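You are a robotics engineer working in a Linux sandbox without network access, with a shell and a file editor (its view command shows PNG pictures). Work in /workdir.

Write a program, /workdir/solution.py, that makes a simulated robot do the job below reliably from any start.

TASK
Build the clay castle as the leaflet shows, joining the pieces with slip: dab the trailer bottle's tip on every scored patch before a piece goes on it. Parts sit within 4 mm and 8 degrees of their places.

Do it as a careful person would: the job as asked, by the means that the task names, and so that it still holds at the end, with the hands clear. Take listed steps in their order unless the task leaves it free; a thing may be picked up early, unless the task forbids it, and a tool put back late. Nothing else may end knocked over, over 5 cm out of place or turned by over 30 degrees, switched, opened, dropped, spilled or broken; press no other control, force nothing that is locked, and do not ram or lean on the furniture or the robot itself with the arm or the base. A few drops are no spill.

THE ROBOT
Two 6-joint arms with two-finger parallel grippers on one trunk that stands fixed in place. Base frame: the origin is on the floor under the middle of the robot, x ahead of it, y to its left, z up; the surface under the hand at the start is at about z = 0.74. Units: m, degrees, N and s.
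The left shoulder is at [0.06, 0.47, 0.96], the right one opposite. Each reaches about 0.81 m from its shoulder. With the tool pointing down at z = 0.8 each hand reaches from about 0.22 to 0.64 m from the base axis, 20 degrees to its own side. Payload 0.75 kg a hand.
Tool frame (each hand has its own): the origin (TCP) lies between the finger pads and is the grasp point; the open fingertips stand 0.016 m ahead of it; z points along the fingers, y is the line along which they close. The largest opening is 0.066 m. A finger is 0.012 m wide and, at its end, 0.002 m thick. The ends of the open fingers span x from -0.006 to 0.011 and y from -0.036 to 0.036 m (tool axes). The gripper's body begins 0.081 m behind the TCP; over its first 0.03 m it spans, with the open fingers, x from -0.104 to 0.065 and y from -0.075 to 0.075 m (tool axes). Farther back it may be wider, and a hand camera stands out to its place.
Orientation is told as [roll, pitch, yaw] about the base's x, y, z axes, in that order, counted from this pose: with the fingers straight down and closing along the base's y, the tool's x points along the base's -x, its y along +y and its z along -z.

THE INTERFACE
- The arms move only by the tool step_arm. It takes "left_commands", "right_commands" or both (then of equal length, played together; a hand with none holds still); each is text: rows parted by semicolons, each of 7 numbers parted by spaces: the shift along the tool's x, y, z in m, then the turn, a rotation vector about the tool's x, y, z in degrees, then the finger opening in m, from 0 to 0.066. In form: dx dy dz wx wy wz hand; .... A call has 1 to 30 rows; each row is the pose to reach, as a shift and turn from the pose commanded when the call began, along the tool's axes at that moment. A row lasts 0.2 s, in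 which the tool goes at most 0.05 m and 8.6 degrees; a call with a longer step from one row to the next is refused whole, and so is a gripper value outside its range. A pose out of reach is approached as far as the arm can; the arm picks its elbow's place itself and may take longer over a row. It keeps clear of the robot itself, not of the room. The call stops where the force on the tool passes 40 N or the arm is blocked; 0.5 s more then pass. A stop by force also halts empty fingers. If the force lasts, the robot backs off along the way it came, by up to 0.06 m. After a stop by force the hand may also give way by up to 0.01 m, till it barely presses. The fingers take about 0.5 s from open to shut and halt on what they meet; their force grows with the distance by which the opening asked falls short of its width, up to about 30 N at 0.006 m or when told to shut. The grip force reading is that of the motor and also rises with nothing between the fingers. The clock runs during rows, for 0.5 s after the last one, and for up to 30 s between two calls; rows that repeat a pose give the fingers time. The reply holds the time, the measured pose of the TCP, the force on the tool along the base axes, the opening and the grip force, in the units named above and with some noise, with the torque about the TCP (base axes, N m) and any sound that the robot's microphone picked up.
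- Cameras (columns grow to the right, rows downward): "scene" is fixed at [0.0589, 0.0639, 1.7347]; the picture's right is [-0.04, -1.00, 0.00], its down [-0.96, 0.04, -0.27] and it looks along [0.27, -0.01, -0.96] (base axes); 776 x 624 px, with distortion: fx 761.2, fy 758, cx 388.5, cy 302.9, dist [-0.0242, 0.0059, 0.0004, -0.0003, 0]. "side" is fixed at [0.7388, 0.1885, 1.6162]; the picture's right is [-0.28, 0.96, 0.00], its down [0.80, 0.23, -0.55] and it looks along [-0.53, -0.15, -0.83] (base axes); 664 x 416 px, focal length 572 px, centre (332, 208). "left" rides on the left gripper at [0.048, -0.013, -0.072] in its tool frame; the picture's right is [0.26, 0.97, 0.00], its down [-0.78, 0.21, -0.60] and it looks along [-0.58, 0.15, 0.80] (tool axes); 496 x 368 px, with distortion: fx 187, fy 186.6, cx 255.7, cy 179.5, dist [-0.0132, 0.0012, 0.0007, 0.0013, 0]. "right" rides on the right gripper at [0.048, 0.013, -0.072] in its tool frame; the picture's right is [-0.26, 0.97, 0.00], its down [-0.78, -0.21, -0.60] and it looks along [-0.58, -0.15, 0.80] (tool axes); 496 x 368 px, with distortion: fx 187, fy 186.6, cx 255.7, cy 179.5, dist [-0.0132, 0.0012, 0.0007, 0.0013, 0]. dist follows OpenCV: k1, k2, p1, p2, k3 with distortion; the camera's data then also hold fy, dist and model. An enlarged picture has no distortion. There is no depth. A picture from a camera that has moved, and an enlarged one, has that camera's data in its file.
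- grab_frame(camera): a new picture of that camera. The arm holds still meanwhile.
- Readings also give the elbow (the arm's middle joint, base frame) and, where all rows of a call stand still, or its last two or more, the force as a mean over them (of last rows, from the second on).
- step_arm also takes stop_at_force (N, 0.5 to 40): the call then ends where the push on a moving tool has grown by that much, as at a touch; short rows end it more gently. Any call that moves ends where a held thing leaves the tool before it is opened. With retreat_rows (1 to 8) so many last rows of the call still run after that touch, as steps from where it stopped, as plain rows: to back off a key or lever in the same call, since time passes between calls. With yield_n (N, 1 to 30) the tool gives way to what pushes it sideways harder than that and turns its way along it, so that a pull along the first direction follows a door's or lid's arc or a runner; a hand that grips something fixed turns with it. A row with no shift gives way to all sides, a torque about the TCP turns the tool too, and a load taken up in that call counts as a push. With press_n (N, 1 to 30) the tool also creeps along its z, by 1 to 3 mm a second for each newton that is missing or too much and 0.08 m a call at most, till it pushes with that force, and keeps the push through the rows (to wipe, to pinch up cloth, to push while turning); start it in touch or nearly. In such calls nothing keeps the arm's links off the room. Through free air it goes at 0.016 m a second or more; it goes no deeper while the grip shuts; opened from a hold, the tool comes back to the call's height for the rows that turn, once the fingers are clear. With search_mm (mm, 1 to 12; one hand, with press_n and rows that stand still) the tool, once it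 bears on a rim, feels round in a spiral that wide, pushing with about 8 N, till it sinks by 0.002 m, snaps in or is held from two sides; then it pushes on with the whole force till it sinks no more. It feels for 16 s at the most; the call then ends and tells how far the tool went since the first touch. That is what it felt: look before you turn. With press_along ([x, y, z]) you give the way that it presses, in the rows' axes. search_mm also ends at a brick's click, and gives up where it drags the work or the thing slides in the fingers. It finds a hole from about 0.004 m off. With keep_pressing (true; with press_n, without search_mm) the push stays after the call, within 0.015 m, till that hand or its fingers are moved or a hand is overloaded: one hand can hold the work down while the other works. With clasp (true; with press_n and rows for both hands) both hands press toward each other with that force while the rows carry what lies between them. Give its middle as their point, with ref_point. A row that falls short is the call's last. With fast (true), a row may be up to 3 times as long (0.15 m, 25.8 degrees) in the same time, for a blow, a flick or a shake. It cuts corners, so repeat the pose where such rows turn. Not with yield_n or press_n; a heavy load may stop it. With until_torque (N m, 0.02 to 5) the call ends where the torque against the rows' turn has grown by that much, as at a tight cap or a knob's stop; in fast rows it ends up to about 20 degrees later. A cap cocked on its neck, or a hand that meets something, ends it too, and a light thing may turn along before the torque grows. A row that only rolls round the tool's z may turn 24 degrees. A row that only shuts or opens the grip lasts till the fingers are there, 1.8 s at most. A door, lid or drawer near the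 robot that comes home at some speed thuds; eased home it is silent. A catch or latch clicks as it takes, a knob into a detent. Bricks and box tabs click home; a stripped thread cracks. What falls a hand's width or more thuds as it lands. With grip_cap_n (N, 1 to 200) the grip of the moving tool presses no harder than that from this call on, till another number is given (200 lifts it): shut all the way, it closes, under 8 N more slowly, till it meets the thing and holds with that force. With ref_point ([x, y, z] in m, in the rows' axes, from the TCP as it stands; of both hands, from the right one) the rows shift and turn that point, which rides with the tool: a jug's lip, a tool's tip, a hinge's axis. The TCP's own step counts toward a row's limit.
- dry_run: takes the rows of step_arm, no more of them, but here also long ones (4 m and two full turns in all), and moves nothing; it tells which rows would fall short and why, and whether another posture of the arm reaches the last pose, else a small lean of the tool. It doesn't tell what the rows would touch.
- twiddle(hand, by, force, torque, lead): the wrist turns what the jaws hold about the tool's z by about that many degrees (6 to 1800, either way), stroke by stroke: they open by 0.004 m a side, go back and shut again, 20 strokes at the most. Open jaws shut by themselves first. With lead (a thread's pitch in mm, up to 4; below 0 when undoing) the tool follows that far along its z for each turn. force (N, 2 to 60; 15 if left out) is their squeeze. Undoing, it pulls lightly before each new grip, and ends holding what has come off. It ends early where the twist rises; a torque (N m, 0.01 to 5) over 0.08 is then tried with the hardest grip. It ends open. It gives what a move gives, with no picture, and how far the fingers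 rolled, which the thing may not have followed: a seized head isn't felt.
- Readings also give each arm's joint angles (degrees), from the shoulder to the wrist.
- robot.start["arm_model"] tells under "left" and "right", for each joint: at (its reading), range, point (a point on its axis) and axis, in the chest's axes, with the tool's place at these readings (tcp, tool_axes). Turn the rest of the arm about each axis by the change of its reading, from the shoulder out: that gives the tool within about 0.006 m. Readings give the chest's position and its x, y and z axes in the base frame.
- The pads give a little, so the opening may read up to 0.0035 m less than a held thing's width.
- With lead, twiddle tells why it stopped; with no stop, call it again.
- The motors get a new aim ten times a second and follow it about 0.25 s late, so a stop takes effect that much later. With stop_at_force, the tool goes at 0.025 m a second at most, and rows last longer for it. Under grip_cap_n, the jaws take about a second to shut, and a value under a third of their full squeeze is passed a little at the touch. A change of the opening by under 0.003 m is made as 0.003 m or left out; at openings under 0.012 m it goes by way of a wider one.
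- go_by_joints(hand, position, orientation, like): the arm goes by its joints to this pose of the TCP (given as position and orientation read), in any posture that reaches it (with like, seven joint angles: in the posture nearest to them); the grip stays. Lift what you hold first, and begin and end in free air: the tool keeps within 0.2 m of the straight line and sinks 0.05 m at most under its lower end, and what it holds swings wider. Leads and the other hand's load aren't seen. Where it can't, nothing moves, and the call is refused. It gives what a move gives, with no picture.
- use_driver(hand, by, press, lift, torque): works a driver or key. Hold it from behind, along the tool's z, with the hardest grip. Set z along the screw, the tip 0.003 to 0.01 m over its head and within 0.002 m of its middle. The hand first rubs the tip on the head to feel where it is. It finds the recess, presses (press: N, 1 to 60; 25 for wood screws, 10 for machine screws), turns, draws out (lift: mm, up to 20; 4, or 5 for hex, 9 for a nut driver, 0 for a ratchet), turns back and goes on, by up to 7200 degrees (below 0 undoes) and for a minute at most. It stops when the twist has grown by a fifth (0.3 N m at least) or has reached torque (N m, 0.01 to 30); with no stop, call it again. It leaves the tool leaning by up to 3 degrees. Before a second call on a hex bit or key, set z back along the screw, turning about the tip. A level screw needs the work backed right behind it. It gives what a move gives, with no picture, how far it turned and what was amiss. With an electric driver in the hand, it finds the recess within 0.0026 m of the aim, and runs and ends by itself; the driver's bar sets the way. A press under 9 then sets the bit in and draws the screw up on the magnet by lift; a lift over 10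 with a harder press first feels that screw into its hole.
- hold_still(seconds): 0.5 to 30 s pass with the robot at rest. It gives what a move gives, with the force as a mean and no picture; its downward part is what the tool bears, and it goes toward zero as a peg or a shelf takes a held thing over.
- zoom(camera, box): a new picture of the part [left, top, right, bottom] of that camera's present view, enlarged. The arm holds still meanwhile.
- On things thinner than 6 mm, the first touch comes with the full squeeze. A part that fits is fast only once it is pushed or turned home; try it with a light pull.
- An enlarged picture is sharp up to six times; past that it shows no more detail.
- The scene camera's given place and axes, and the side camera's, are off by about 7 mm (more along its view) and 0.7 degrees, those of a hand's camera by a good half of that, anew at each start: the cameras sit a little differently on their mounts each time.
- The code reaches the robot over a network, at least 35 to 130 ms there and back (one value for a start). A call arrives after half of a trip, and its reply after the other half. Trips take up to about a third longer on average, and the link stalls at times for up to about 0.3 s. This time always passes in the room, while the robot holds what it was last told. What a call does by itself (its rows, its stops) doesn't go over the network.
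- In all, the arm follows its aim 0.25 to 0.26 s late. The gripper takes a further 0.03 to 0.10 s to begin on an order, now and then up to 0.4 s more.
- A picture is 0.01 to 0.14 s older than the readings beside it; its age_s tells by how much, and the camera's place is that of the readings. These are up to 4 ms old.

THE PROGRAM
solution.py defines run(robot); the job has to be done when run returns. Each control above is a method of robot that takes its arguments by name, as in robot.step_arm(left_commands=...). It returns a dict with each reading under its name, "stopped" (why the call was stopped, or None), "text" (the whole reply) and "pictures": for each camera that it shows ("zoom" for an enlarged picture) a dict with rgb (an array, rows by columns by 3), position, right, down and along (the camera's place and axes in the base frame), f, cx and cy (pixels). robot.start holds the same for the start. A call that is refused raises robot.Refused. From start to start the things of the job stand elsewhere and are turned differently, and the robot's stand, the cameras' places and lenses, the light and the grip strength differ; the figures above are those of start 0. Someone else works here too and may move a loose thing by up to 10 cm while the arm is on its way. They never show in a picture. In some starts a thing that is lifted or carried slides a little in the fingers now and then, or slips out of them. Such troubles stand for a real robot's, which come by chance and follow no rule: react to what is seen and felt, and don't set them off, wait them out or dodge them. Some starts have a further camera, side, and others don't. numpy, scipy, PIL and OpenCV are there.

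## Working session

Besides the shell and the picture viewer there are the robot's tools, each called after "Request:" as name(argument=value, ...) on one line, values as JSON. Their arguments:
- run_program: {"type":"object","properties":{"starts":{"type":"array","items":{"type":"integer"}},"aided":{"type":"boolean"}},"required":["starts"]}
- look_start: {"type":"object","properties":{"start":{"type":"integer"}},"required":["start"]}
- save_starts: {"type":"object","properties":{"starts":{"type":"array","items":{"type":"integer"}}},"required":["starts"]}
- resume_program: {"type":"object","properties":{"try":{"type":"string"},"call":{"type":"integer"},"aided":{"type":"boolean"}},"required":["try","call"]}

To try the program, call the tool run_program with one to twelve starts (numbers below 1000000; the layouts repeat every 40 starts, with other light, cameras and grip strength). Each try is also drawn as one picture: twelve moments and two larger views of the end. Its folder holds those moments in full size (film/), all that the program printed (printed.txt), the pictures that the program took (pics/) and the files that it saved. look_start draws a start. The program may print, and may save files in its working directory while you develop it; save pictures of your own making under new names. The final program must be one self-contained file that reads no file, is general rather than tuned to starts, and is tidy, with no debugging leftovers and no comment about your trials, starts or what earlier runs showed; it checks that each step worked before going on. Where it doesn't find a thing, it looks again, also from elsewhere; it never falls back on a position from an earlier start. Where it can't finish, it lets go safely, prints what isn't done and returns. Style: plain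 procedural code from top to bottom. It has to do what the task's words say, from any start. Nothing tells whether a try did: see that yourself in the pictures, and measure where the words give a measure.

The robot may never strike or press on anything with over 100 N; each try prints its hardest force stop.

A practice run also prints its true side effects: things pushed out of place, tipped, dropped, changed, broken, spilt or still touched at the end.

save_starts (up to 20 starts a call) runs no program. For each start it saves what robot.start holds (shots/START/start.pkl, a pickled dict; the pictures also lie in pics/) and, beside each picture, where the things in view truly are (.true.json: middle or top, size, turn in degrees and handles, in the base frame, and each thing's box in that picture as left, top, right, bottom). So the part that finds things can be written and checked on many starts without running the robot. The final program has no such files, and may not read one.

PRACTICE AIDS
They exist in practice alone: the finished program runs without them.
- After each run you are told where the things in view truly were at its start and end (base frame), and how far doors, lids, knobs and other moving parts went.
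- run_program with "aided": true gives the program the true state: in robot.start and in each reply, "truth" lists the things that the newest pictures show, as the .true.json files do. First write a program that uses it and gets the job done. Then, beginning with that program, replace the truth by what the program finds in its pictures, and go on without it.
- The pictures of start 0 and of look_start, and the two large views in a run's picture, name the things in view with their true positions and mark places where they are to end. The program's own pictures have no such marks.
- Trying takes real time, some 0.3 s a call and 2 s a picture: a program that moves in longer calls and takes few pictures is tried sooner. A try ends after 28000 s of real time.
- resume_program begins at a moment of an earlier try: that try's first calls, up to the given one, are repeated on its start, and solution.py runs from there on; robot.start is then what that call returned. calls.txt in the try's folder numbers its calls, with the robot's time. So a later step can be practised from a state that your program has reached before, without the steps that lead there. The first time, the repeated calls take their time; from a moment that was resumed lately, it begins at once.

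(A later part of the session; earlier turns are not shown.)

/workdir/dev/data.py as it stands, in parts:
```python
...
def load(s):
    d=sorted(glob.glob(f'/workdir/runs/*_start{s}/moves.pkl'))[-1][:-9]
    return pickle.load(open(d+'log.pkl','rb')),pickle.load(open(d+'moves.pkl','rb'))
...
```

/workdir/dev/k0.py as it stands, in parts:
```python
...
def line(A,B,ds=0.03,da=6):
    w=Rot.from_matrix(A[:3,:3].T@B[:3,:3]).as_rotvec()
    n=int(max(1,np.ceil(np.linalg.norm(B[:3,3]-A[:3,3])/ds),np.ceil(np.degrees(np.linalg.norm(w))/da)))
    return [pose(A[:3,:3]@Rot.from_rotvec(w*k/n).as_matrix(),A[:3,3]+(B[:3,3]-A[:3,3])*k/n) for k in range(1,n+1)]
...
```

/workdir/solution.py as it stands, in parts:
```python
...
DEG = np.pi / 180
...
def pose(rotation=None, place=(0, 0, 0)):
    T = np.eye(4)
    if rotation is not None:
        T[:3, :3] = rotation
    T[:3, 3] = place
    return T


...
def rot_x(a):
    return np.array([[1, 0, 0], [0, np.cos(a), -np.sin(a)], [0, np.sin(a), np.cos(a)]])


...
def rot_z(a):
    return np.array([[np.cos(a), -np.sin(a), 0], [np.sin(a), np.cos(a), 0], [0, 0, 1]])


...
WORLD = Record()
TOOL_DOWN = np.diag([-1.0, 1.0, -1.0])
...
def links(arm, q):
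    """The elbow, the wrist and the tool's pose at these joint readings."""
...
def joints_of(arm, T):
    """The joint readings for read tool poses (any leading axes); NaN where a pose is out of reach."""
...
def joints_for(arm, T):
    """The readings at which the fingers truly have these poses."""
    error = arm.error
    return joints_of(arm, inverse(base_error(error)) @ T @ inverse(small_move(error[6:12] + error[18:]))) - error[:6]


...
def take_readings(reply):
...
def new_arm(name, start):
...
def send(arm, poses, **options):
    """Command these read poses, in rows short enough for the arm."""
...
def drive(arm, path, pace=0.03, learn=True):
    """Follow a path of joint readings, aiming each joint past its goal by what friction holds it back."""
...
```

Request:
run_program(starts=[3,47])

```text
start 3: the program ran to its end; ended at 146 s after 167 calls; force stops 0; side effects: none; picture: runs/022_start3/film.png
truly, at the start (base frame, m): castle floor middle [0.476, -0.177, 0.753], turned -90.0 degrees; gate wall middle [0.432, 0.013, 0.776], turned -90.0 degrees; window wall middle [0.504, -0.002, 0.776], turned -90.0 degrees; short wall middle [0.446, 0.134, 0.776], turned 51.0 degrees; round tower middle [0.32, -0.008, 0.783], turned -97.0 degrees; cone roof middle [0.311, -0.145, 0.769], turned -2.0 degrees; short wall middle [0.38, -0.18, 0.776], turned 119.0 degrees; round tower middle [0.342, 0.087, 0.783], turned 176.0 degrees; cone roof middle [0.33, -0.47, 0.769], turned 34.0 degrees; battlement roof middle [0.338, -0.293, 0.758], turned 90.0 degrees; square turret middle [0.53, -0.31, 0.762], turned -64.0 degrees; pyramid spire middle [0.433, -0.38, 0.765], turned 15.0 degrees; slip trailer bottle middle [0.451, -0.462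, 0.829], turned -90.0 degrees; trailer stand middle [0.451, -0.462, 0.786], turned -90.0 degrees; clay pieces board middle [0.422, -0.177, 0.744], turned -90.0 degrees; castle leaflet middle [0.672, -0.19, 0.873], turned -90.0 degrees
truly, at the end (base frame, m): castle floor middle [0.476, -0.177, 0.753], turned -90.0 degrees; gate wall middle [0.432, 0.013, 0.776], turned -90.0 degrees; window wall middle [0.504, -0.002, 0.776], turned -90.0 degrees; short wall middle [0.446, 0.134, 0.776], turned 51.0 degrees; round tower middle [0.32, -0.008, 0.783], turned -97.0 degrees; cone roof middle [0.311, -0.145, 0.769], turned -2.0 degrees; short wall middle [0.38, -0.18, 0.776], turned 119.0 degrees; round tower middle [0.342, 0.087, 0.783], turned 176.0 degrees; cone roof middle [0.33, -0.47, 0.769], turned 34.0 degrees; battlement roof middle [0.338, -0.293, 0.758], turned 90.0 degrees; square turret middle [0.53, -0.31, 0.762], turned -64.0 degrees; pyramid spire middle [0.433, -0.38, 0.765], turned 15.0 degrees; clay pieces board middle [0.422, -0.177, 0.744], turned -90.0 degrees; castle leaflet middle [0.672, -0.19, 0.873], turned -90.0 degrees; wire scoring tool middle [0.573, 0.109, 0.746], turned -86.0 degrees; black engobe brush middle [0.568, 0.55, 0.746], turned -88.0 degrees

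start 47: the program ran to its end; ended at 144 s after 167 calls; force stops 0; side effects: none; picture: runs/022_start47/film.png
truly, at the start (base frame, m): castle floor middle [0.418, -0.07, 0.753], turned -90.0 degrees; gate wall middle [0.373, 0.12, 0.776], turned -90.0 degrees; window wall middle [0.445, 0.105, 0.776], turned -90.0 degrees; short wall middle [0.266, -0.047, 0.776], turned 63.0 degrees; round tower middle [0.258, 0.25, 0.783], turned -80.0 degrees; cone roof middle [0.344, -0.212, 0.769], turned -11.0 degrees; short wall middle [0.391, 0.047, 0.776], turned 175.0 degrees; round tower middle [0.475, 0.205, 0.783], turned -34.0 degrees; cone roof middle [0.256, -0.263, 0.769], turned -90.0 degrees; battlement roof middle [0.425, -0.248, 0.758], turned -90.0 degrees; square turret middle [0.311, 0.144, 0.762], turned -61.0 degrees; pyramid spire middle [0.361, -0.283, 0.765], turned 3.0 degrees; slip trailer bottle middle [0.395, -0.355, 0.829], turned -90.0 degrees; trailer stand middle [0.395, -0.355, 0.786], turned -90.0 degrees; clay pieces board middle [0.365, -0.07, 0.744], turned -90.0 degrees; castle leaflet middle [0.622, -0.09, 0.873], turned -90.0 degrees
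truly, at the end (base frame, m): castle floor middle [0.418, -0.07, 0.753], turned -90.0 degrees; gate wall middle [0.373, 0.12, 0.776], turned -90.0 degrees; window wall middle [0.445, 0.105, 0.776], turned -90.0 degrees; short wall middle [0.266, -0.047, 0.776], turned 63.0 degrees; round tower middle [0.258, 0.25, 0.783], turned -80.0 degrees; cone roof middle [0.344, -0.212, 0.769], turned -11.0 degrees; short wall middle [0.391, 0.047, 0.776], turned 175.0 degrees; round tower middle [0.475, 0.205, 0.783], turned -34.0 degrees; cone roof middle [0.256, -0.263, 0.769], turned -90.0 degrees; battlement roof middle [0.425, -0.248, 0.758], turned -90.0 degrees; square turret middle [0.311, 0.144, 0.762], turned -61.0 degrees; pyramid spire middle [0.361, -0.283, 0.765], turned 3.0 degrees; castle leaflet middle [0.622, -0.09, 0.873], turned -90.0 degrees; clay pieces board middle [0.365, -0.07, 0.744], turned -90.0 degrees; slip trailer bottle middle [0.395, -0.355, 0.829], turned -90.0 degrees; black engobe brush middle [0.518, 0.65, 0.746], turned -88.0 degrees
```

```bash
cd /workdir; cat > /tmp/t15.py <<'EOF'
import pickle,numpy as np,cv2
np.set_printoptions(precision=2,suppress=True,linewidth=200)
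ims=[]
for f in ('runs/022_start3/log.pkl','runs/022_start47/log.pkl'):
    L=pickle.load(open(f,'rb'))
    A=np.array([l[2] for l in L]);Q=np.array([l[3] for l in L])
    im=np.full((6*130,620,3),255,np.uint8)
    for j in range(6):
        y0=j*130+65
        cv2.line(im,(0,y0),(620,y0),(200,200,200));cv2.putText(im,'j%d'%j,(2,y0-45),0,.5,(0,0,0))
        n=75
        for k in range(n):
            cv2.circle(im,(10+8*k,int(y0-(A[k,j]-A[0,j]-.3)*35)),2,(255,0,0),-1)
            cv2.circle(im,(10+8*k,int(y0-(Q[k,j]-Q[0,j]-.3)*35)),2,(0,0,255),-1)
    ims.append(im)
    if '3/' in f:
        for k in range(74,len(L)): print(L[k][0],(A[k]-A[k-1]).round(2)[np.argmax(abs(A[k]-A[k-1]))],'dq',Q[k]-Q[k-1],'lag',Q[k]-A[k])
cv2.imwrite('/tmp/a.png',np.hstack(ims))
EOF
python3 /tmp/t15.py
```

```text
rest 0.0 dq [-0.01  0.02 -0.06 -0.    0.05  0.01] lag [ 0.01  2.18 -0.35  0.39  0.97 -0.28]
size -0.3 dq [-0.03 -0.26  0.07 -0.73 -0.58  0.05] lag [ 0.28  2.22  0.02 -0.04  0.69  0.07]
rest 0.0 dq [-0.02 -0.   -0.07  0.   -0.02 -0.03] lag [ 0.26  2.22 -0.05 -0.03  0.67  0.04]
size -0.3 dq [-0.55 -0.43  0.06  0.1  -0.2  -0.62] lag [ 0.01  2.08  0.31  0.37  0.77 -0.28]
rest 0.0 dq [ 0.02 -0.08  0.   -0.16 -0.44  0.08] lag [ 0.03  2.    0.31  0.21  0.33 -0.2 ]
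size -1.0 dq [-0.89 -1.44  0.02 -1.09 -1.3  -0.65] lag [0.15 1.56 1.34 0.12 0.03 0.15]
rest 0.0 dq [-0.03 -0.06  0.06  0.02 -0.1  -0.06] lag [ 0.12  1.5   1.4   0.14 -0.07  0.09]
size -1.0 dq [-1.22 -0.54 -1.88 -0.79 -0.01 -1.22] lag [-0.11  1.96  0.52  0.36  0.93 -0.13]
rest 0.0 dq [-0.01 -0.2   0.14 -0.14 -0.33 -0.09] lag [-0.12  1.76  0.66  0.21  0.6  -0.22]
size -0.3 dq [-0.   -0.12 -0.32 -0.44 -0.35 -0.03] lag [0.18 1.94 0.64 0.07 0.55 0.05]
rest 0.0 dq [ 0.   -0.07  0.05  0.01 -0.08 -0.02] lag [0.18 1.87 0.69 0.08 0.48 0.03]
size -0.1 dq [-0.23 -0.06 -0.14  0.21 -0.23 -0.43] lag [ 0.05  1.91  0.65  0.39  0.35 -0.3 ]
rest 0.0 dq [ 0.02  0.01 -0.09 -0.07  0.06  0.15] lag [ 0.07  1.92  0.56  0.31  0.4  -0.15]
size -3.0 dq [-3.21 -2.85 -3.15 -3.01 -2.45 -2.85] lag [-0.15  2.07  0.41  0.3   0.96 -0.01]
rest 0.0 dq [ 0.02 -0.03 -0.   -0.12 -0.08  0.07] lag [-0.13  2.03  0.4   0.18  0.88  0.07]
size -0.1 dq [-0.03 -0.02 -0.27 -0.01 -0.19 -0.17] lag [-0.06  2.11  0.23  0.27  0.79 -0.01]
rest 0.0 dq [ 0.01  0.02 -0.26 -0.02  0.13  0.04] lag [-0.05  2.13 -0.03  0.25  0.92  0.03]
size -0.3 dq [-0.22 -0.1  -0.28 -0.   -0.3  -0.39] lag [ 0.03  2.33 -0.01  0.55  0.93 -0.06]
rest 0.0 dq [-0.02 -0.03 -0.   -0.01 -0.06 -0.09] lag [ 0.01  2.29 -0.01  0.54  0.87 -0.15]
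size -1.0 dq [-1.11 -0.81 -1.56 -1.03 -0.52 -0.92] lag [-0.09  2.48 -0.57  0.51  1.35 -0.07]
rest 0.0 dq [ 0.01 -0.09 -0.02 -0.01 -0.09 -0.05] lag [-0.09  2.39 -0.59  0.5   1.26 -0.12]
size 3.0 dq [2.81 1.04 3.18 2.33 2.24 2.46] lag [-0.27  0.43 -0.41 -0.16  0.5  -0.66]
rest 0.0 dq [-0.    0.01  0.04  0.04  0.04  0.06] lag [-0.28  0.44 -0.37 -0.12  0.54 -0.6 ]
size 0.3 dq [0.04 0.17 0.47 0.48 0.23 0.36] lag [-0.54  0.31 -0.2   0.06  0.47 -0.54]
rest 0.0 dq [ 0.02 -0.02  0.13 -0.   -0.11 -0.  ] lag [-0.52  0.29 -0.07  0.06  0.37 -0.54]
size 0.3 dq [0.39 0.63 0.36 0.23 0.71 0.12] lag [-0.43  0.63 -0.01 -0.01  0.77 -0.72]
rest 0.0 dq [-0.02  0.04  0.    0.25 -0.24 -0.01] lag [-0.45  0.66 -0.01  0.24  0.53 -0.73]
size 1.0 dq [1.24 1.21 0.1  0.48 1.39 1.44] lag [-0.21  0.87 -0.91 -0.28  0.93 -0.29]
rest 0.0 dq [-0.03 -0.    0.07  0.13  0.04 -0.09] lag [-0.24  0.87 -0.83 -0.15  0.97 -0.38]
size 1.0 dq [0.94 1.25 0.12 0.91 1.27 0.9 ] lag [-0.3   1.12 -1.72 -0.23  1.24 -0.48]
rest 0.0 dq [ 0.01  0.05 -0.01  0.11  0.06 -0.03] lag [-0.29  1.17 -1.72 -0.13  1.3  -0.51]
size 0.3 dq [0.02 0.06 0.77 0.59 0.02 0.11] lag [-0.57  0.93 -1.26  0.17  1.02 -0.69]
rest 0.0 dq [ 0.02 -0.03  0.1  -0.   -0.08  0.01] lag [-0.55  0.9  -1.15  0.16  0.94 -0.69]
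size 0.1 dq [ 0.24  0.03  0.42  0.02 -0.2   0.17] lag [-0.41  0.83 -0.83  0.08  0.65 -0.61]
rest 0.0 dq [ 0.02 -0.01  0.05 -0.   -0.05  0.01] lag [-0.4   0.83 -0.78  0.08  0.6  -0.61]
size 3.0 dq [2.98 2.98 3.17 2.88 2.63 2.85] lag [-0.41  0.81 -0.61 -0.04  0.23 -0.76]
rest 0.0 dq [ 0.02 -0.01  0.09 -0.03 -0.01  0.13] lag [-0.39  0.8  -0.52 -0.07  0.22 -0.63]
size 0.1 dq [-0.02  0.21  0.05  0.18  0.36 -0.08] lag [-0.51  0.91 -0.58  0.01  0.48 -0.81]
rest 0.0 dq [ 0.01 -0.01  0.06  0.   -0.05 -0.01] lag [-0.5   0.9  -0.51  0.01  0.43 -0.81]
size 0.3 dq [0.37 0.44 0.06 0.05 0.67 0.55] lag [-0.44  1.04 -0.76 -0.24  0.8  -0.56]
rest 0.0 dq [ 0.03  0.01  0.   -0.01 -0.02  0.02] lag [-0.41  1.06 -0.76 -0.24  0.78 -0.54]
size 1.0 dq [1.18 0.95 0.32 0.81 1.21 1.36] lag [-0.24  1.   -1.44 -0.43  0.99 -0.18]
rest 0.0 dq [ 0.01 -0.03  0.1   0.01 -0.08 -0.01] lag [-0.22  0.98 -1.34 -0.43  0.91 -0.18]
j2 -0.15 dq [-0.01  0.1   0.    0.    0.26  0.17] lag [-0.23  1.08 -1.18 -0.43  1.17 -0.01]
j2 -0.15 dq [ 0.05 -0.03  0.04  0.28 -0.25 -0.03] lag [-0.18  1.05 -1.   -0.15  0.92 -0.04]
j2 -0.15 dq [-0.04  0.05 -0.06  0.12  0.11 -0.05] lag [-0.22  1.1  -0.91 -0.03  1.03 -0.09]
j2 -0.15 dq [ 0.   -0.1   0.19 -0.1   0.01  0.05] lag [-0.22  1.   -0.57 -0.12  1.04 -0.04]
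j2 -0.15 dq [-0.    0.01 -0.   -0.11 -0.1   0.01] lag [-0.22  1.01 -0.42 -0.23  0.95 -0.03]
j2 -0.15 dq [ 0.05  0.05 -0.12  0.06 -0.08  0.1 ] lag [-0.17  1.07 -0.39 -0.17  0.86  0.07]
j2 -0.15 dq [-0.05  0.04 -0.28  0.12  0.18 -0.15] lag [-0.22  1.11 -0.51 -0.06  1.04 -0.08]
j2 -0.15 dq [ 0.01  0.01 -0.02 -0.    0.01  0.01] lag [-0.21  1.12 -0.39 -0.06  1.05 -0.07]
j2 -0.15 dq [ 0.02 -0.06  0.03  0.03 -0.71 -0.01] lag [-0.2   1.06 -0.2  -0.03  0.34 -0.08]
j2 -0.15 dq [ 0.04 -0.02  0.04 -0.12  0.07  0.11] lag [-0.15  1.04 -0.01 -0.15  0.41  0.03]
j2 -0.15 dq [ 0.01 -0.02  0.03 -0.   -0.01  0.  ] lag [-0.15  1.02  0.16 -0.15  0.4   0.03]
j2 -0.15 dq [-0.04  0.07 -0.18  0.03  0.43 -0.02] lag [-0.18  1.09  0.14 -0.12  0.83  0.01]
j2 -0.15 dq [ 0.01  0.03 -0.13 -0.02 -0.    0.01] lag [-0.18  1.11  0.16 -0.13  0.82  0.01]
j2 -0.15 dq [-0.02 -0.07  0.06  0.11 -0.08 -0.09] lag [-0.2   1.04  0.37 -0.02  0.75 -0.08]
j2 -0.15 dq [ 0.01 -0.01 -0.   -0.01 -0.08 -0.01] lag [-0.19  1.03  0.52 -0.03  0.66 -0.09]
j2 -0.15 dq [ 0.02  0.03 -0.53 -0.08  0.18  0.09] lag [-0.17  1.06  0.14 -0.11  0.84 -0.  ]
j4 -0.15 dq [ 0.    0.01 -0.03 -0.01 -0.07 -0.02] lag [-0.17  1.07  0.11 -0.11  0.92 -0.02]
j4 -0.15 dq [-0.   -0.    0.01  0.07 -0.33 -0.03] lag [-0.17  1.07  0.12 -0.04  0.75 -0.05]
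j4 -0.15 dq [ 0.   -0.   -0.01 -0.    0.02  0.01] lag [-0.17  1.07  0.1  -0.04  0.91 -0.04]
j4 -0.15 dq [ 0.01 -0.04  0.07 -0.04 -0.35  0.02] lag [-0.16  1.03  0.17 -0.08  0.71 -0.03]
j4 -0.15 dq [ 0.    0.03 -0.07 -0.01  0.04  0.01] lag [-0.16  1.06  0.11 -0.08  0.9  -0.01]
j4 -0.15 dq [ 0.03 -0.01  0.02 -0.05 -0.34  0.04] lag [-0.13  1.05  0.13 -0.13  0.71  0.03]
j4 -0.15 dq [-0.03 -0.01  0.04  0.12 -0.11 -0.11] lag [-0.16  1.04  0.17 -0.01  0.75 -0.08]
j4 -0.15 dq [ 0.    0.07 -0.13 -0.05 -0.36  0.01] lag [-0.16  1.11  0.04 -0.06  0.54 -0.07]
j4 -0.15 dq [0. 0. 0. 0. 0. 0.] lag [-0.16  1.11  0.04 -0.06  0.69 -0.07]
j4 -0.15 dq [ 0.02 -0.    0.01 -0.   -0.01  0.02] lag [-0.14  1.11  0.05 -0.07  0.83 -0.06]
j4 -0.15 dq [-0.05 -0.04  0.11  0.17 -0.6  -0.1 ] lag [-0.19  1.07  0.16  0.1   0.38 -0.16]
j4 -0.15 dq [-0.   -0.03  0.07  0.01 -0.04 -0.01] lag [-0.19  1.04  0.23  0.1   0.5  -0.17]
j4 -0.15 dq [ 0.02  0.04 -0.3  -0.01  0.27  0.  ] lag [-0.17  1.08 -0.07  0.09  0.92 -0.17]
j4 -0.15 dq [-0.01 -0.05  0.02 -0.34 -0.15  0.08] lag [-0.17  1.03 -0.05 -0.24  0.91 -0.09]
j4 -0.15 dq [ 0.    0.07 -0.14  0.05 -0.44 -0.06] lag [-0.17  1.1  -0.18 -0.19  0.62 -0.15]
j4 -0.15 dq [ 0.01 -0.04  0.08  0.   -0.14 -0.03] lag [-0.16  1.06 -0.1  -0.19  0.63 -0.18]
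j1 -0.15 dq [-0.    0.02 -0.03  0.    0.11  0.03] lag [-0.16  1.23 -0.14 -0.19  0.74 -0.15]
j1 -0.15 dq [ 0.    0.01 -0.03 -0.01 -0.07 -0.02] lag [-0.16  1.39 -0.17 -0.2   0.67 -0.17]
j1 -0.15 dq [-0.   -0.01  0.    0.    0.11  0.03] lag [-0.16  1.53 -0.17 -0.19  0.77 -0.14]
j1 -0.15 dq [ 0.01  0.02 -0.04 -0.08  0.23  0.02] lag [-0.15  1.7  -0.2  -0.27  1.   -0.12]
j1 -0.15 dq [-0.    0.01 -0.05  0.    0.23  0.07] lag [-0.16  1.86 -0.25 -0.27  1.23 -0.06]
j1 -0.15 dq [-0.01 -0.03 -0.02  0.29 -0.17 -0.08] lag [-0.16  1.97 -0.28  0.02  1.06 -0.14]
j1 -0.15 dq [ 0.01  0.   -0.04 -0.04 -0.09  0.1 ] lag [-0.15  2.13 -0.32 -0.03  0.98 -0.04]
j1 -0.15 dq [-0.01 -0.06  0.09  0.04  0.01 -0.12] lag [-0.16  2.21 -0.23  0.01  0.99 -0.16]
j1 -0.15 dq [-0.03 -0.24  0.05 -0.13 -0.    0.02] lag [-0.19  2.12 -0.18 -0.12  0.99 -0.15]
j1 -0.15 dq [ 0.09 -0.09 -0.1  -0.17  0.06  0.17] lag [-0.11  2.18 -0.27 -0.29  1.05  0.02]
j1 -0.15 dq [-0.06  0.01 -0.2   0.03  0.31 -0.08] lag [-0.16  2.34 -0.47 -0.26  1.36 -0.06]
j1 -0.15 dq [ 0.02 -0.2  -0.12  0.09 -0.34  0.06] lag [-0.15  2.3  -0.59 -0.17  1.02 -0.  ]
j1 -0.15 dq [-0.01 -0.04  0.05  0.04  0.12 -0.09] lag [-0.16  2.41 -0.53 -0.13  1.14 -0.09]
j1 -0.15 dq [ 0.02 -0.04 -0.02 -0.01  0.15  0.07] lag [-0.14  2.51 -0.56 -0.14  1.3  -0.02]
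j1 -0.15 dq [-0.02 -0.47  0.14  0.19 -0.59 -0.11] lag [-0.15  2.19 -0.42  0.06  0.7  -0.13]
j1 -0.15 dq [-0.   -0.21 -0.04 -0.04  0.14  0.05] lag [-0.16  2.13 -0.46  0.02  0.85 -0.08]
```

View /tmp/a.png

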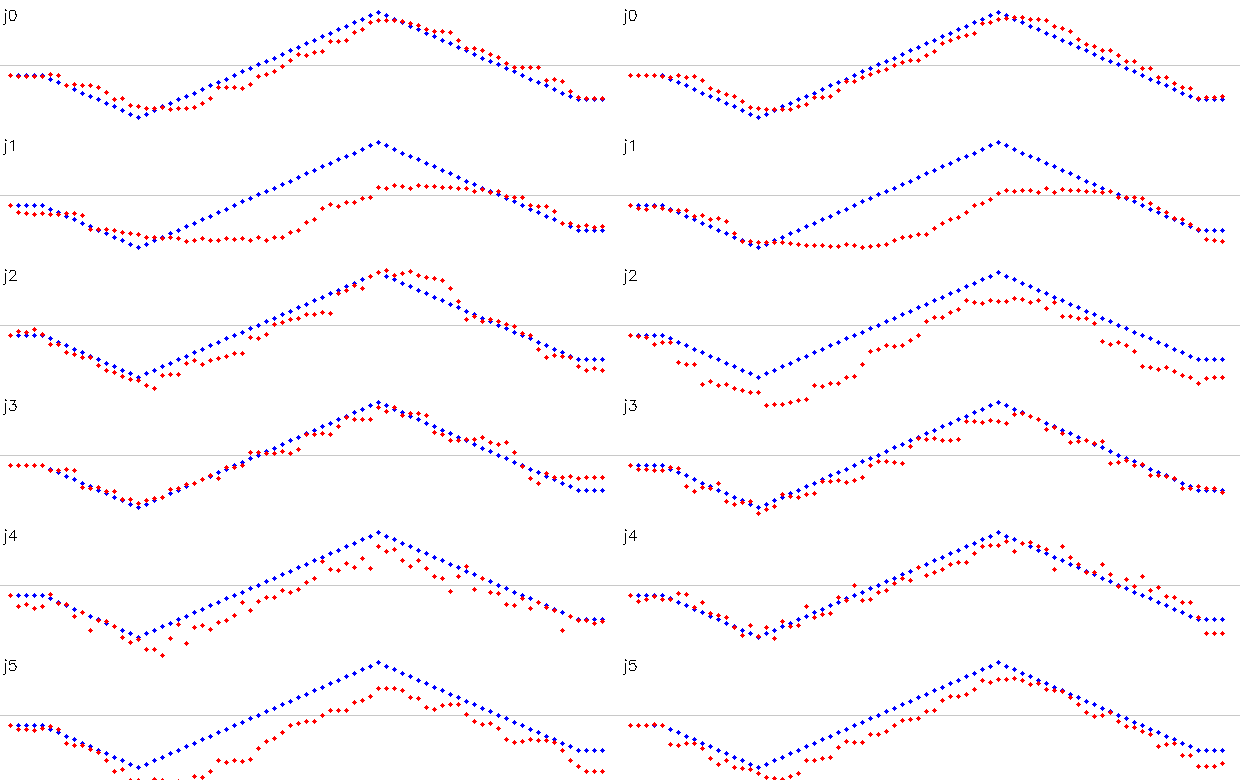

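```bash
cd /workdir; cat > dev/x2.py <<'EOF'
def run(robot):
    WORLD.robot=robot;WORLD.arms=[new_arm(n,robot.start) for n in('left','right')];take_readings(robot.start)
    L,R=WORLD.arms;log=[]
    drive(L,[joints_for(L,pose(TOOL_DOWN,(0.3,0.6,1.0)))],0.04)
    T=pose(rot_x(20*DEG)@rot_z(30*DEG)@TOOL_DOWN,(.45,-.1,.95))
    drive(R,[joints_for(R,T)])
    def rec(tag,r):
        take_readings(r);log.append((tag,r['t'],np.array(r['right_position']),np.array(r['right_orientation']),np.delete(r['right_joint angles'],2),R.q/DEG,L.q/DEG))
    def st(tag,d,n=1,**kw):
        rec(tag,robot.step_arm(right_commands=';'.join(['%f %f %f 0 0 0 0.066'%tuple(d)]*n),**kw))
    for k in range(12): st('same',(0,0,0))
    for k in range(6): rec('hold',robot.hold_still(seconds=.5))
    for k in range(6): st('same5',(0,0,0),5)
    for k in range(10): st('tiny',(0,0,1e-5))
    for k in range(14): st('z.3',(0,0,3e-4))
    for k in range(10): st('z.3x4',(0,0,3e-4),4)
    for k in range(10): st('z.3 stop',(0,0,3e-4),1,stop_at_force=30)
    for k in range(4): rec('hold',robot.hold_still(seconds=2))
    import pickle;pickle.dump(log,open('log.pkl','wb'))
EOF
cat dev/p[1-4]_*.py dev/x2.py > solution.py
```

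```text
(no output)
```

Request:
run_program(starts=[3])

```text
start 3: the program ran to its end; ended at 86 s after 74 calls; force stops 0; side effects: none; picture: runs/023_start3/film.png
truly, at the start (base frame, m): castle floor middle [0.476, -0.177, 0.753], turned -90.0 degrees; gate wall middle [0.432, 0.013, 0.776], turned -90.0 degrees; window wall middle [0.504, -0.002, 0.776], turned -90.0 degrees; short wall middle [0.446, 0.134, 0.776], turned 51.0 degrees; round tower middle [0.32, -0.008, 0.783], turned -97.0 degrees; cone roof middle [0.311, -0.145, 0.769], turned -2.0 degrees; short wall middle [0.38, -0.18, 0.776], turned 119.0 degrees; round tower middle [0.342, 0.087, 0.783], turned 176.0 degrees; cone roof middle [0.33, -0.47, 0.769], turned 34.0 degrees; battlement roof middle [0.338, -0.293, 0.758], turned 90.0 degrees; square turret middle [0.53, -0.31, 0.762], turned -64.0 degrees; pyramid spire middle [0.433, -0.38, 0.765], turned 15.0 degrees; slip trailer bottle middle [0.451, -0.462, 0.829], turned -90.0 degrees; trailer stand middle [0.451, -0.462, 0.786], turned -90.0 degrees; clay pieces board middle [0.422, -0.177, 0.744], turned -90.0 degrees; castle leaflet middle [0.672, -0.19, 0.873], turned -90.0 degrees
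truly, at the end (base frame, m): castle floor middle [0.476, -0.177, 0.753], turned -90.0 degrees; gate wall middle [0.432, 0.013, 0.776], turned -90.0 degrees; window wall middle [0.504, -0.002, 0.776], turned -90.0 degrees; short wall middle [0.446, 0.134, 0.776], turned 51.0 degrees; round tower middle [0.32, -0.008, 0.783], turned -97.0 degrees; cone roof middle [0.311, -0.145, 0.769], turned -2.0 degrees; short wall middle [0.38, -0.18, 0.776], turned 119.0 degrees; round tower middle [0.342, 0.087, 0.783], turned 176.0 degrees; cone roof middle [0.33, -0.47, 0.769], turned 34.0 degrees; battlement roof middle [0.338, -0.293, 0.758], turned 90.0 degrees; square turret middle [0.53, -0.31, 0.762], turned -64.0 degrees; pyramid spire middle [0.433, -0.38, 0.765], turned 15.0 degrees; clay pieces board middle [0.422, -0.177, 0.744], turned -90.0 degrees; castle leaflet middle [0.672, -0.19, 0.873], turned -90.0 degrees; wire scoring tool middle [0.573, 0.109, 0.746], turned -86.0 degrees; slip trailer bottle middle [0.451, -0.462, 0.829], turned -90.0 degrees
```

```bash
cd /workdir; python3 -c "
import pickle,numpy as np
np.set_printoptions(precision=2,suppress=True,linewidth=200)
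L=pickle.load(open('runs/023_start3/log.pkl','rb'))
for l in L: print('%-8s'%l[0],(l[2]-L[0][2])*1000,l[3]-L[0][3],l[4]-L[0][4],l[5]-L[0][5])
"
```

```text
same     [0. 0. 0.] [0. 0. 0.] [0. 0. 0. 0. 0. 0.] [0. 0. 0. 0. 0. 0.]
same     [0.  0.1 0. ] [0. 0. 0.] [0. 0. 0. 0. 0. 0.] [ 0.01  0.01 -0.02 -0.    0.01  0.01]
same     [0.1 0.2 0.1] [ 0.  -0.1  0. ] [0.  0.1 0.  0.  0.  0. ] [ 0.02 -0.03  0.04 -0.01 -0.11 -0.01]
same     [0.2 0.3 0.1] [ 0.  -0.1  0. ] [ 0.   0.1 -0.1  0.   0.   0. ] [ 0.02  0.   -0.01 -0.01 -0.09 -0.01]
same     [0.2 0.4 0.2] [ 0.  -0.1  0. ] [ 0.   0.1 -0.1  0.   0.   0. ] [ 0.03  0.01 -0.05 -0.02 -0.07  0.01]
same     [0.4 0.6 0.2] [ 0.  -0.1  0. ] [ 0.   0.1 -0.1  0.   0.   0. ] [ 0.03  0.07 -0.15 -0.02 -0.03  0.03]
same     [0.5 0.6 0.3] [ 0.  -0.1  0. ] [ 0.   0.1 -0.1  0.   0.   0. ] [ 0.03  0.08 -0.19 -0.02 -0.    0.03]
same     [0.5 0.7 0.3] [ 0.  -0.2  0.1] [ 0.   0.1 -0.2  0.   0.   0. ] [ 0.03  0.05 -0.12 -0.   -0.1  -0.1 ]
same     [0.6 0.8 0.3] [ 0.  -0.2  0.1] [ 0.   0.1 -0.2  0.1  0.   0. ] [ 0.03  0.08 -0.17 -0.01 -0.09 -0.09]
same     [0.6 0.8 0.3] [ 0.  -0.2  0.1] [ 0.1  0.1 -0.2  0.1  0.   0. ] [ 0.03  0.08 -0.17 -0.01 -0.09 -0.09]
same     [0.7 0.9 0.3] [ 0.  -0.2  0.1] [ 0.1  0.1 -0.2  0.1  0.   0. ] [ 0.04  0.11 -0.22 -0.01 -0.07 -0.09]
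same     [0.7 1.  0.4] [ 0.1 -0.2  0.1] [ 0.1  0.1 -0.2  0.1  0.   0. ] [ 0.01  0.12 -0.23  0.1  -0.06 -0.16]
hold     [0.8 1.  0.4] [ 0.1 -0.2  0.1] [ 0.1  0.2 -0.2  0.1  0.   0. ] [-0.    0.13 -0.26  0.1  -0.05 -0.16]
hold     [0.9 1.1 0.4] [ 0.1 -0.2  0.1] [ 0.1  0.2 -0.3  0.1  0.  -0.1] [ 0.    0.16 -0.31  0.1  -0.03 -0.15]
hold     [0.9 1.2 0.2] [ 0.1 -0.2  0.1] [ 0.1  0.2 -0.3  0.1  0.  -0.1] [ 0.01  0.18 -0.31  0.1  -0.05 -0.15]
hold     [0.9 1.2 0.2] [ 0.1 -0.2  0.1] [ 0.1  0.2 -0.3  0.1  0.  -0.1] [ 0.01  0.18 -0.31  0.1  -0.05 -0.15]
hold     [1.  1.3 0.1] [ 0.1 -0.2  0.1] [ 0.1  0.2 -0.3  0.1  0.  -0.1] [ 0.01  0.22 -0.34  0.1  -0.05 -0.15]
hold     [1.  1.3 0.1] [ 0.1 -0.2  0.1] [ 0.1  0.2 -0.3  0.1 -0.1 -0.1] [ 0.01  0.22 -0.34  0.1  -0.05 -0.15]
same5    [1.1 1.4 0.1] [ 0.1 -0.2  0.1] [ 0.1  0.2 -0.4  0.1 -0.1 -0.1] [ 0.01  0.25 -0.39  0.1  -0.03 -0.14]
same5    [1.1 1.5 0.1] [ 0.1 -0.3  0.1] [ 0.1  0.2 -0.4  0.1 -0.1 -0.1] [ 0.03  0.19 -0.29  0.1  -0.18 -0.17]
same5    [1.1 1.5 0. ] [ 0.1 -0.3  0.1] [ 0.1  0.3 -0.4  0.1 -0.1 -0.1] [ 0.03  0.2  -0.28  0.1  -0.19 -0.17]
same5    [1.2 1.6 0. ] [ 0.1 -0.3  0.1] [ 0.1  0.3 -0.4  0.1 -0.1 -0.1] [ 0.03  0.23 -0.33  0.1  -0.17 -0.16]
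same5    [ 1.2  1.6 -0.1] [ 0.1 -0.3  0.1] [ 0.1  0.3 -0.4  0.1 -0.1 -0.1] [ 0.03  0.23 -0.32  0.1  -0.19 -0.17]
same5    [ 1.2  1.7 -0.1] [ 0.1 -0.3  0.1] [ 0.1  0.3 -0.4  0.1 -0.1 -0.1] [ 0.04  0.25 -0.34  0.09 -0.18 -0.16]
tiny     [ 1.2  1.7 -0.1] [ 0.1 -0.3  0.1] [ 0.1  0.3 -0.4  0.1 -0.1 -0.1] [ 0.04  0.25 -0.34  0.09 -0.18 -0.16]
tiny     [ 1.2  1.7 -0.2] [ 0.1 -0.3  0.1] [ 0.1  0.3 -0.4  0.1 -0.1 -0.1] [ 0.04  0.25 -0.33  0.1  -0.2  -0.16]
tiny     [ 1.3  1.7 -0.2] [ 0.1 -0.3  0.1] [ 0.1  0.3 -0.4  0.1 -0.1 -0.1] [ 0.03  0.27 -0.35  0.1  -0.19 -0.17]
tiny     [1.4 1.8 0. ] [ 0.1 -0.3  0.1] [ 0.1  0.3 -0.4  0.1 -0.1 -0.1] [ 0.04  0.29 -0.43  0.09 -0.14 -0.15]
tiny     [ 1.4  1.8 -0.1] [ 0.1 -0.3  0.1] [ 0.1  0.3 -0.4  0.1 -0.1 -0.1] [ 0.04  0.29 -0.42  0.09 -0.15 -0.15]
tiny     [ 1.4  1.8 -0.1] [ 0.1 -0.3  0.1] [ 0.1  0.3 -0.4  0.1 -0.1 -0.1] [ 0.04  0.29 -0.42  0.09 -0.15 -0.15]
tiny     [ 1.4  1.8 -0.1] [ 0.1 -0.3  0.1] [ 0.1  0.3 -0.4  0.1 -0.1 -0.1] [ 0.04  0.29 -0.42  0.09 -0.15 -0.15]
tiny     [ 1.4  1.8 -0.1] [ 0.1 -0.3  0.1] [ 0.1  0.3 -0.5  0.1 -0.1 -0.1] [ 0.04  0.29 -0.42  0.09 -0.15 -0.15]
tiny     [ 1.4  1.8 -0.2] [ 0.1 -0.3  0.2] [ 0.1  0.4 -0.5  0.1 -0.1 -0.1] [ 0.03  0.32 -0.44  0.11 -0.12 -0.26]
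tiny     [ 1.4  1.8 -0.2] [ 0.1 -0.3  0.2] [ 0.1  0.4 -0.5  0.1 -0.1 -0.1] [ 0.03  0.32 -0.44  0.11 -0.12 -0.26]
z.3      [ 1.4  1.9 -0.2] [ 0.1 -0.3  0.2] [ 0.1  0.4 -0.5  0.1 -0.1 -0.1] [ 0.04  0.33 -0.46  0.11 -0.12 -0.25]
z.3      [ 1.4  1.9 -0.3] [ 0.1 -0.3  0.2] [ 0.1  0.4 -0.5  0.1 -0.1 -0.1] [ 0.04  0.33 -0.45  0.11 -0.13 -0.26]
z.3      [ 1.4  1.9 -0.3] [ 0.1 -0.3  0.2] [ 0.1  0.4 -0.5  0.1 -0.1 -0.2] [ 0.04  0.33 -0.45  0.11 -0.13 -0.26]
z.3      [ 1.5  1.9 -0.5] [ 0.1 -0.2  0.2] [ 0.1  0.4 -0.5  0.1 -0.1 -0.2] [ 0.02  0.43 -0.57  0.12 -0.   -0.23]
z.3      [ 1.5  1.9 -0.4] [ 0.1 -0.3  0.2] [ 0.1  0.4 -0.5  0.1 -0.1 -0.2] [ 0.03  0.35 -0.46  0.12 -0.14 -0.27]
z.3      [ 1.6  2.  -0.4] [ 0.1 -0.3  0.2] [ 0.1  0.4 -0.5  0.1 -0.1 -0.2] [ 0.03  0.38 -0.51  0.11 -0.12 -0.26]
z.3      [ 1.6  2.1 -0.9] [ 0.1 -0.3  0.2] [ 0.1  0.5 -0.5  0.1 -0.1 -0.2] [ 0.04  0.42 -0.47  0.12 -0.19 -0.27]
z.3      [ 1.7  2.2 -0.9] [ 0.1 -0.3  0.1] [ 0.1  0.5 -0.5  0.1 -0.1 -0.2] [ 0.05  0.43 -0.49  0.1  -0.22 -0.16]
z.3      [ 1.8  2.1 -1.9] [ 0.1 -0.2  0.2] [ 0.1  0.6 -0.6  0.1 -0.2 -0.2] [ 0.02  0.56 -0.53  0.14 -0.17 -0.29]
z.3      [ 1.9  2.2 -1.8] [ 0.1 -0.2  0.2] [ 0.1  0.6 -0.6  0.1 -0.1 -0.2] [ 0.02  0.58 -0.59  0.13 -0.14 -0.28]
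z.3      [ 2.2  2.5 -1.7] [ 0.1 -0.3  0.1] [ 0.1  0.6 -0.6  0.1 -0.3 -0.2] [ 0.04  0.58 -0.6   0.1  -0.26 -0.18]
z.3      [ 2.3  2.5 -1.8] [ 0.1 -0.3  0.1] [ 0.1  0.6 -0.6  0.1 -0.3 -0.2] [ 0.04  0.6  -0.61  0.11 -0.26 -0.19]
z.3      [ 2.4  2.6 -1.9] [ 0.1 -0.4  0.1] [ 0.1  0.7 -0.6  0.1 -0.3 -0.2] [ 0.04  0.57 -0.53  0.11 -0.41 -0.23]
z.3      [ 2.5  2.7 -2. ] [ 0.1 -0.4  0.1] [ 0.1  0.7 -0.6  0.1 -0.3 -0.2] [ 0.05  0.61 -0.56  0.11 -0.41 -0.22]
z.3x4    [ 2.5  2.7 -2.1] [ 0.1 -0.4  0.1] [ 0.1  0.7 -0.6  0.1 -0.3 -0.2] [ 0.05  0.61 -0.55  0.11 -0.43 -0.23]
z.3x4    [ 3.1  3.1 -2.8] [ 0.1 -0.5  0.1] [ 0.1  0.8 -0.6  0.1 -0.5 -0.2] [ 0.05  0.73 -0.6   0.11 -0.59 -0.28]
z.3x4    [ 3.   3.1 -3. ] [ 0.1 -0.4  0.1] [ 0.1  0.8 -0.6  0.1 -0.5 -0.2] [ 0.05  0.78 -0.67  0.11 -0.48 -0.25]
z.3x4    [ 3.1  3.1 -3.2] [ 0.1 -0.4  0.1] [ 0.1  0.8 -0.6  0.1 -0.5 -0.2] [ 0.04  0.81 -0.67  0.12 -0.5  -0.26]
z.3x4    [ 3.   3.2 -3.2] [ 0.1 -0.4  0.1] [ 0.1  0.8 -0.6  0.1 -0.5 -0.2] [ 0.06  0.81 -0.67  0.12 -0.5  -0.24]
z.3x4    [ 3.5  3.5 -3.3] [ 0.1 -0.6  0.1] [ 0.1  0.8 -0.6  0.2 -0.7 -0.2] [ 0.06  0.8  -0.62  0.11 -0.74 -0.31]
z.3x4    [ 3.4  3.6 -3.4] [ 0.1 -0.6  0.1] [ 0.1  0.8 -0.6  0.2 -0.7 -0.2] [ 0.08  0.8  -0.6   0.11 -0.76 -0.3 ]
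z.3x4    [ 3.4  3.6 -3.6] [ 0.1 -0.5  0.1] [ 0.1  0.8 -0.6  0.2 -0.7 -0.2] [ 0.07  0.88 -0.7   0.11 -0.64 -0.27]
z.3x4    [ 3.2  3.7 -3.9] [ 0.1 -0.5  0.1] [ 0.1  0.9 -0.6  0.2 -0.7 -0.2] [ 0.09  0.87 -0.62  0.12 -0.71 -0.27]
z.3x4    [ 3.1  3.7 -4.1] [ 0.1 -0.5  0.1] [ 0.1  0.9 -0.6  0.2 -0.7 -0.2] [ 0.1   0.86 -0.57  0.12 -0.76 -0.28]
z.3 stop [ 3.7  4.1 -4.1] [ 0.1 -0.7  0. ] [ 0.1  0.9 -0.6  0.2 -0.9 -0.2] [ 0.11  0.86 -0.55  0.09 -1.   -0.22]
z.3 stop [ 3.6  4.1 -4.3] [ 0.1 -0.7  0. ] [ 0.1  0.9 -0.6  0.2 -0.9 -0.3] [ 0.12  0.85 -0.5   0.09 -1.05 -0.23]
z.3 stop [ 3.6  4.1 -4.4] [ 0.1 -0.7  0. ] [ 0.1  0.9 -0.6  0.2 -0.9 -0.3] [ 0.12  0.86 -0.48  0.1  -1.06 -0.23]
z.3 stop [ 3.7  4.  -4.5] [ 0.1 -0.7  0. ] [ 0.1  0.9 -0.5  0.2 -1.  -0.3] [ 0.11  0.86 -0.48  0.1  -1.07 -0.26]
z.3 stop [ 3.7  4.  -4.6] [ 0.1 -0.6  0. ] [ 0.1  0.9 -0.5  0.2 -1.  -0.3] [ 0.1   0.93 -0.59  0.1  -0.93 -0.22]
z.3 stop [ 3.2  3.9 -6.3] [ 0.1 -0.4  0.1] [ 0.1  1.1 -0.5  0.2 -0.9 -0.3] [ 0.1   1.06 -0.5   0.16 -0.93 -0.33]
z.3 stop [ 3.2  4.  -6.3] [ 0.1 -0.4  0.1] [ 0.1  1.1 -0.6  0.2 -0.9 -0.3] [ 0.11  1.07 -0.52  0.16 -0.92 -0.32]
z.3 stop [ 3.2  4.  -6.4] [ 0.1 -0.4  0.1] [ 0.1  1.1 -0.6  0.2 -0.9 -0.3] [ 0.11  1.08 -0.51  0.16 -0.94 -0.32]
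z.3 stop [ 3.4  4.2 -7.1] [ 0.1 -0.3  0.1] [ 0.1  1.2 -0.6  0.2 -0.9 -0.3] [ 0.11  1.23 -0.65  0.16 -0.86 -0.3 ]
z.3 stop [ 4.   4.5 -7.1] [ 0.1 -0.5  0. ] [ 0.1  1.3 -0.6  0.2 -1.1 -0.3] [ 0.12  1.22 -0.6   0.14 -1.11 -0.26]
hold     [ 3.9  4.5 -7.4] [ 0.1 -0.5  0.1] [ 0.2  1.3 -0.6  0.2 -1.1 -0.3] [ 0.12  1.24 -0.57  0.17 -1.12 -0.38]
hold     [ 3.4  4.6 -7.9] [ 0.1 -0.4  0.1] [ 0.2  1.3 -0.6  0.2 -1.1 -0.3] [ 0.15  1.25 -0.51  0.17 -1.11 -0.34]
hold     [ 3.3  4.6 -8.2] [ 0.1 -0.4  0.1] [ 0.2  1.3 -0.5  0.2 -1.1 -0.3] [ 0.16  1.25 -0.45  0.18 -1.17 -0.35]
hold     [ 3.3  4.7 -8.4] [ 0.1 -0.4  0.1] [ 0.2  1.4 -0.6  0.2 -1.1 -0.3] [ 0.17  1.27 -0.45  0.18 -1.2  -0.35]
```

```bash
cd /workdir; cat > dev/x2.py <<'EOF'
def run(robot):
    WORLD.robot=robot;WORLD.arms=[new_arm(n,robot.start) for n in('left','right')];take_readings(robot.start)
    L,R=WORLD.arms;log=[]
    drive(L,[joints_for(L,pose(TOOL_DOWN,(0.3,0.6,1.0)))],0.04)
    T=pose(rot_x(20*DEG)@rot_z(30*DEG)@TOOL_DOWN,(.45,-.1,.97))
    drive(R,[joints_for(R,T)])
    aim=joints_of(R,R.command)
    def step(d,tag,n=1):
        nonlocal aim
        aim=aim+np.asarray(d)*DEG
        send(R,[links(R,aim)[2]]*n);log.append((tag,WORLD.time,aim/DEG,R.q/DEG,R.force.copy()))
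    for j,d in ((2,.25),(0,.15)):
      for rep in range(2):
        for k in range(36): step(-d*np.eye(6)[j],'a')
        if rep==0:
            for k in range(36): step(d*np.eye(6)[j],'b')
    import pickle;pickle.dump(log,open('log.pkl','wb'))
EOF
cat dev/p[1-4]_*.py dev/x2.py > solution.py
cat > /tmp/t15.py <<'EOF'
import pickle,numpy as np,cv2
L=pickle.load(open('runs/024_start3/log.pkl','rb'))
ims=[]
for part,jj in ((L[:108],2),(L[108:],0)):
    A=np.array([l[2] for l in part]);Q=np.array([l[3] for l in part]);lag=Q-A
    im=np.full((6*120,560,3),255,np.uint8)
    for j in range(6):
        y0=j*120+60
        cv2.line(im,(0,y0),(620,y0),(200,200,200));cv2.putText(im,'j%d mean %.2f'%(j,lag[:,j].mean()),(2,y0-45),0,.5,(0,0,0))
        x=10+540*(A[:,jj]-A[:,jj].min())/np.ptp(A[:,jj]);y=y0-(lag[:,j]-lag[:,j].mean())*45
        for s,c in ((slice(0,36),(255,0,0)),(slice(36,72),(0,0,255)),(slice(72,108),(0,160,0))):
            cv2.polylines(im,[np.c_[x[s],y[s]].astype(np.int32)],False,c,1,cv2.LINE_AA)
    ims.append(im)
cv2.imwrite('/tmp/a.png',np.hstack(ims))
EOF
```

```text
(no output)
```

Request:
run_program(starts=[3])

```text
start 3: the program ran to its end; ended at 188 s after 218 calls; force stops 0; side effects: none; picture: runs/024_start3/film.png
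truly, at the start (base frame, m): castle floor middle [0.476, -0.177, 0.753], turned -90.0 degrees; gate wall middle [0.432, 0.013, 0.776], turned -90.0 degrees; window wall middle [0.504, -0.002, 0.776], turned -90.0 degrees; short wall middle [0.446, 0.134, 0.776], turned 51.0 degrees; round tower middle [0.32, -0.008, 0.783], turned -97.0 degrees; cone roof middle [0.311, -0.145, 0.769], turned -2.0 degrees; short wall middle [0.38, -0.18, 0.776], turned 119.0 degrees; round tower middle [0.342, 0.087, 0.783], turned 176.0 degrees; cone roof middle [0.33, -0.47, 0.769], turned 34.0 degrees; battlement roof middle [0.338, -0.293, 0.758], turned 90.0 degrees; square turret middle [0.53, -0.31, 0.762], turned -64.0 degrees; pyramid spire middle [0.433, -0.38, 0.765], turned 15.0 degrees; slip trailer bottle middle [0.451, -0.462, 0.829], turned -90.0 degrees; trailer stand middle [0.451, -0.462, 0.786], turned -90.0 degrees; clay pieces board middle [0.422, -0.177, 0.744], turned -90.0 degrees; castle leaflet middle [0.672, -0.19, 0.873], turned -90.0 degrees
truly, at the end (base frame, m): castle floor middle [0.476, -0.177, 0.753], turned -90.0 degrees; gate wall middle [0.432, 0.013, 0.776], turned -90.0 degrees; window wall middle [0.504, -0.002, 0.776], turned -90.0 degrees; short wall middle [0.446, 0.134, 0.776], turned 51.0 degrees; round tower middle [0.32, -0.008, 0.783], turned -97.0 degrees; cone roof middle [0.311, -0.145, 0.769], turned -2.0 degrees; short wall middle [0.38, -0.18, 0.776], turned 119.0 degrees; round tower middle [0.342, 0.087, 0.783], turned 176.0 degrees; cone roof middle [0.33, -0.47, 0.769], turned 34.0 degrees; battlement roof middle [0.338, -0.293, 0.758], turned 90.0 degrees; square turret middle [0.53, -0.31, 0.762], turned -64.0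 degrees; pyramid spire middle [0.433, -0.38, 0.765], turned 15.0 degrees; castle leaflet middle [0.672, -0.19, 0.873], turned -90.0 degrees; clay pieces board middle [0.422, -0.177, 0.744], turned -90.0 degrees; wire scoring tool middle [0.573, 0.109, 0.746], turned -86.0 degrees; black engobe brush middle [0.568, 0.55, 0.746], turned -88.0 degrees
```

```bash
cd /workdir; python3 /tmp/t15.py
```

```text
(no output)
```

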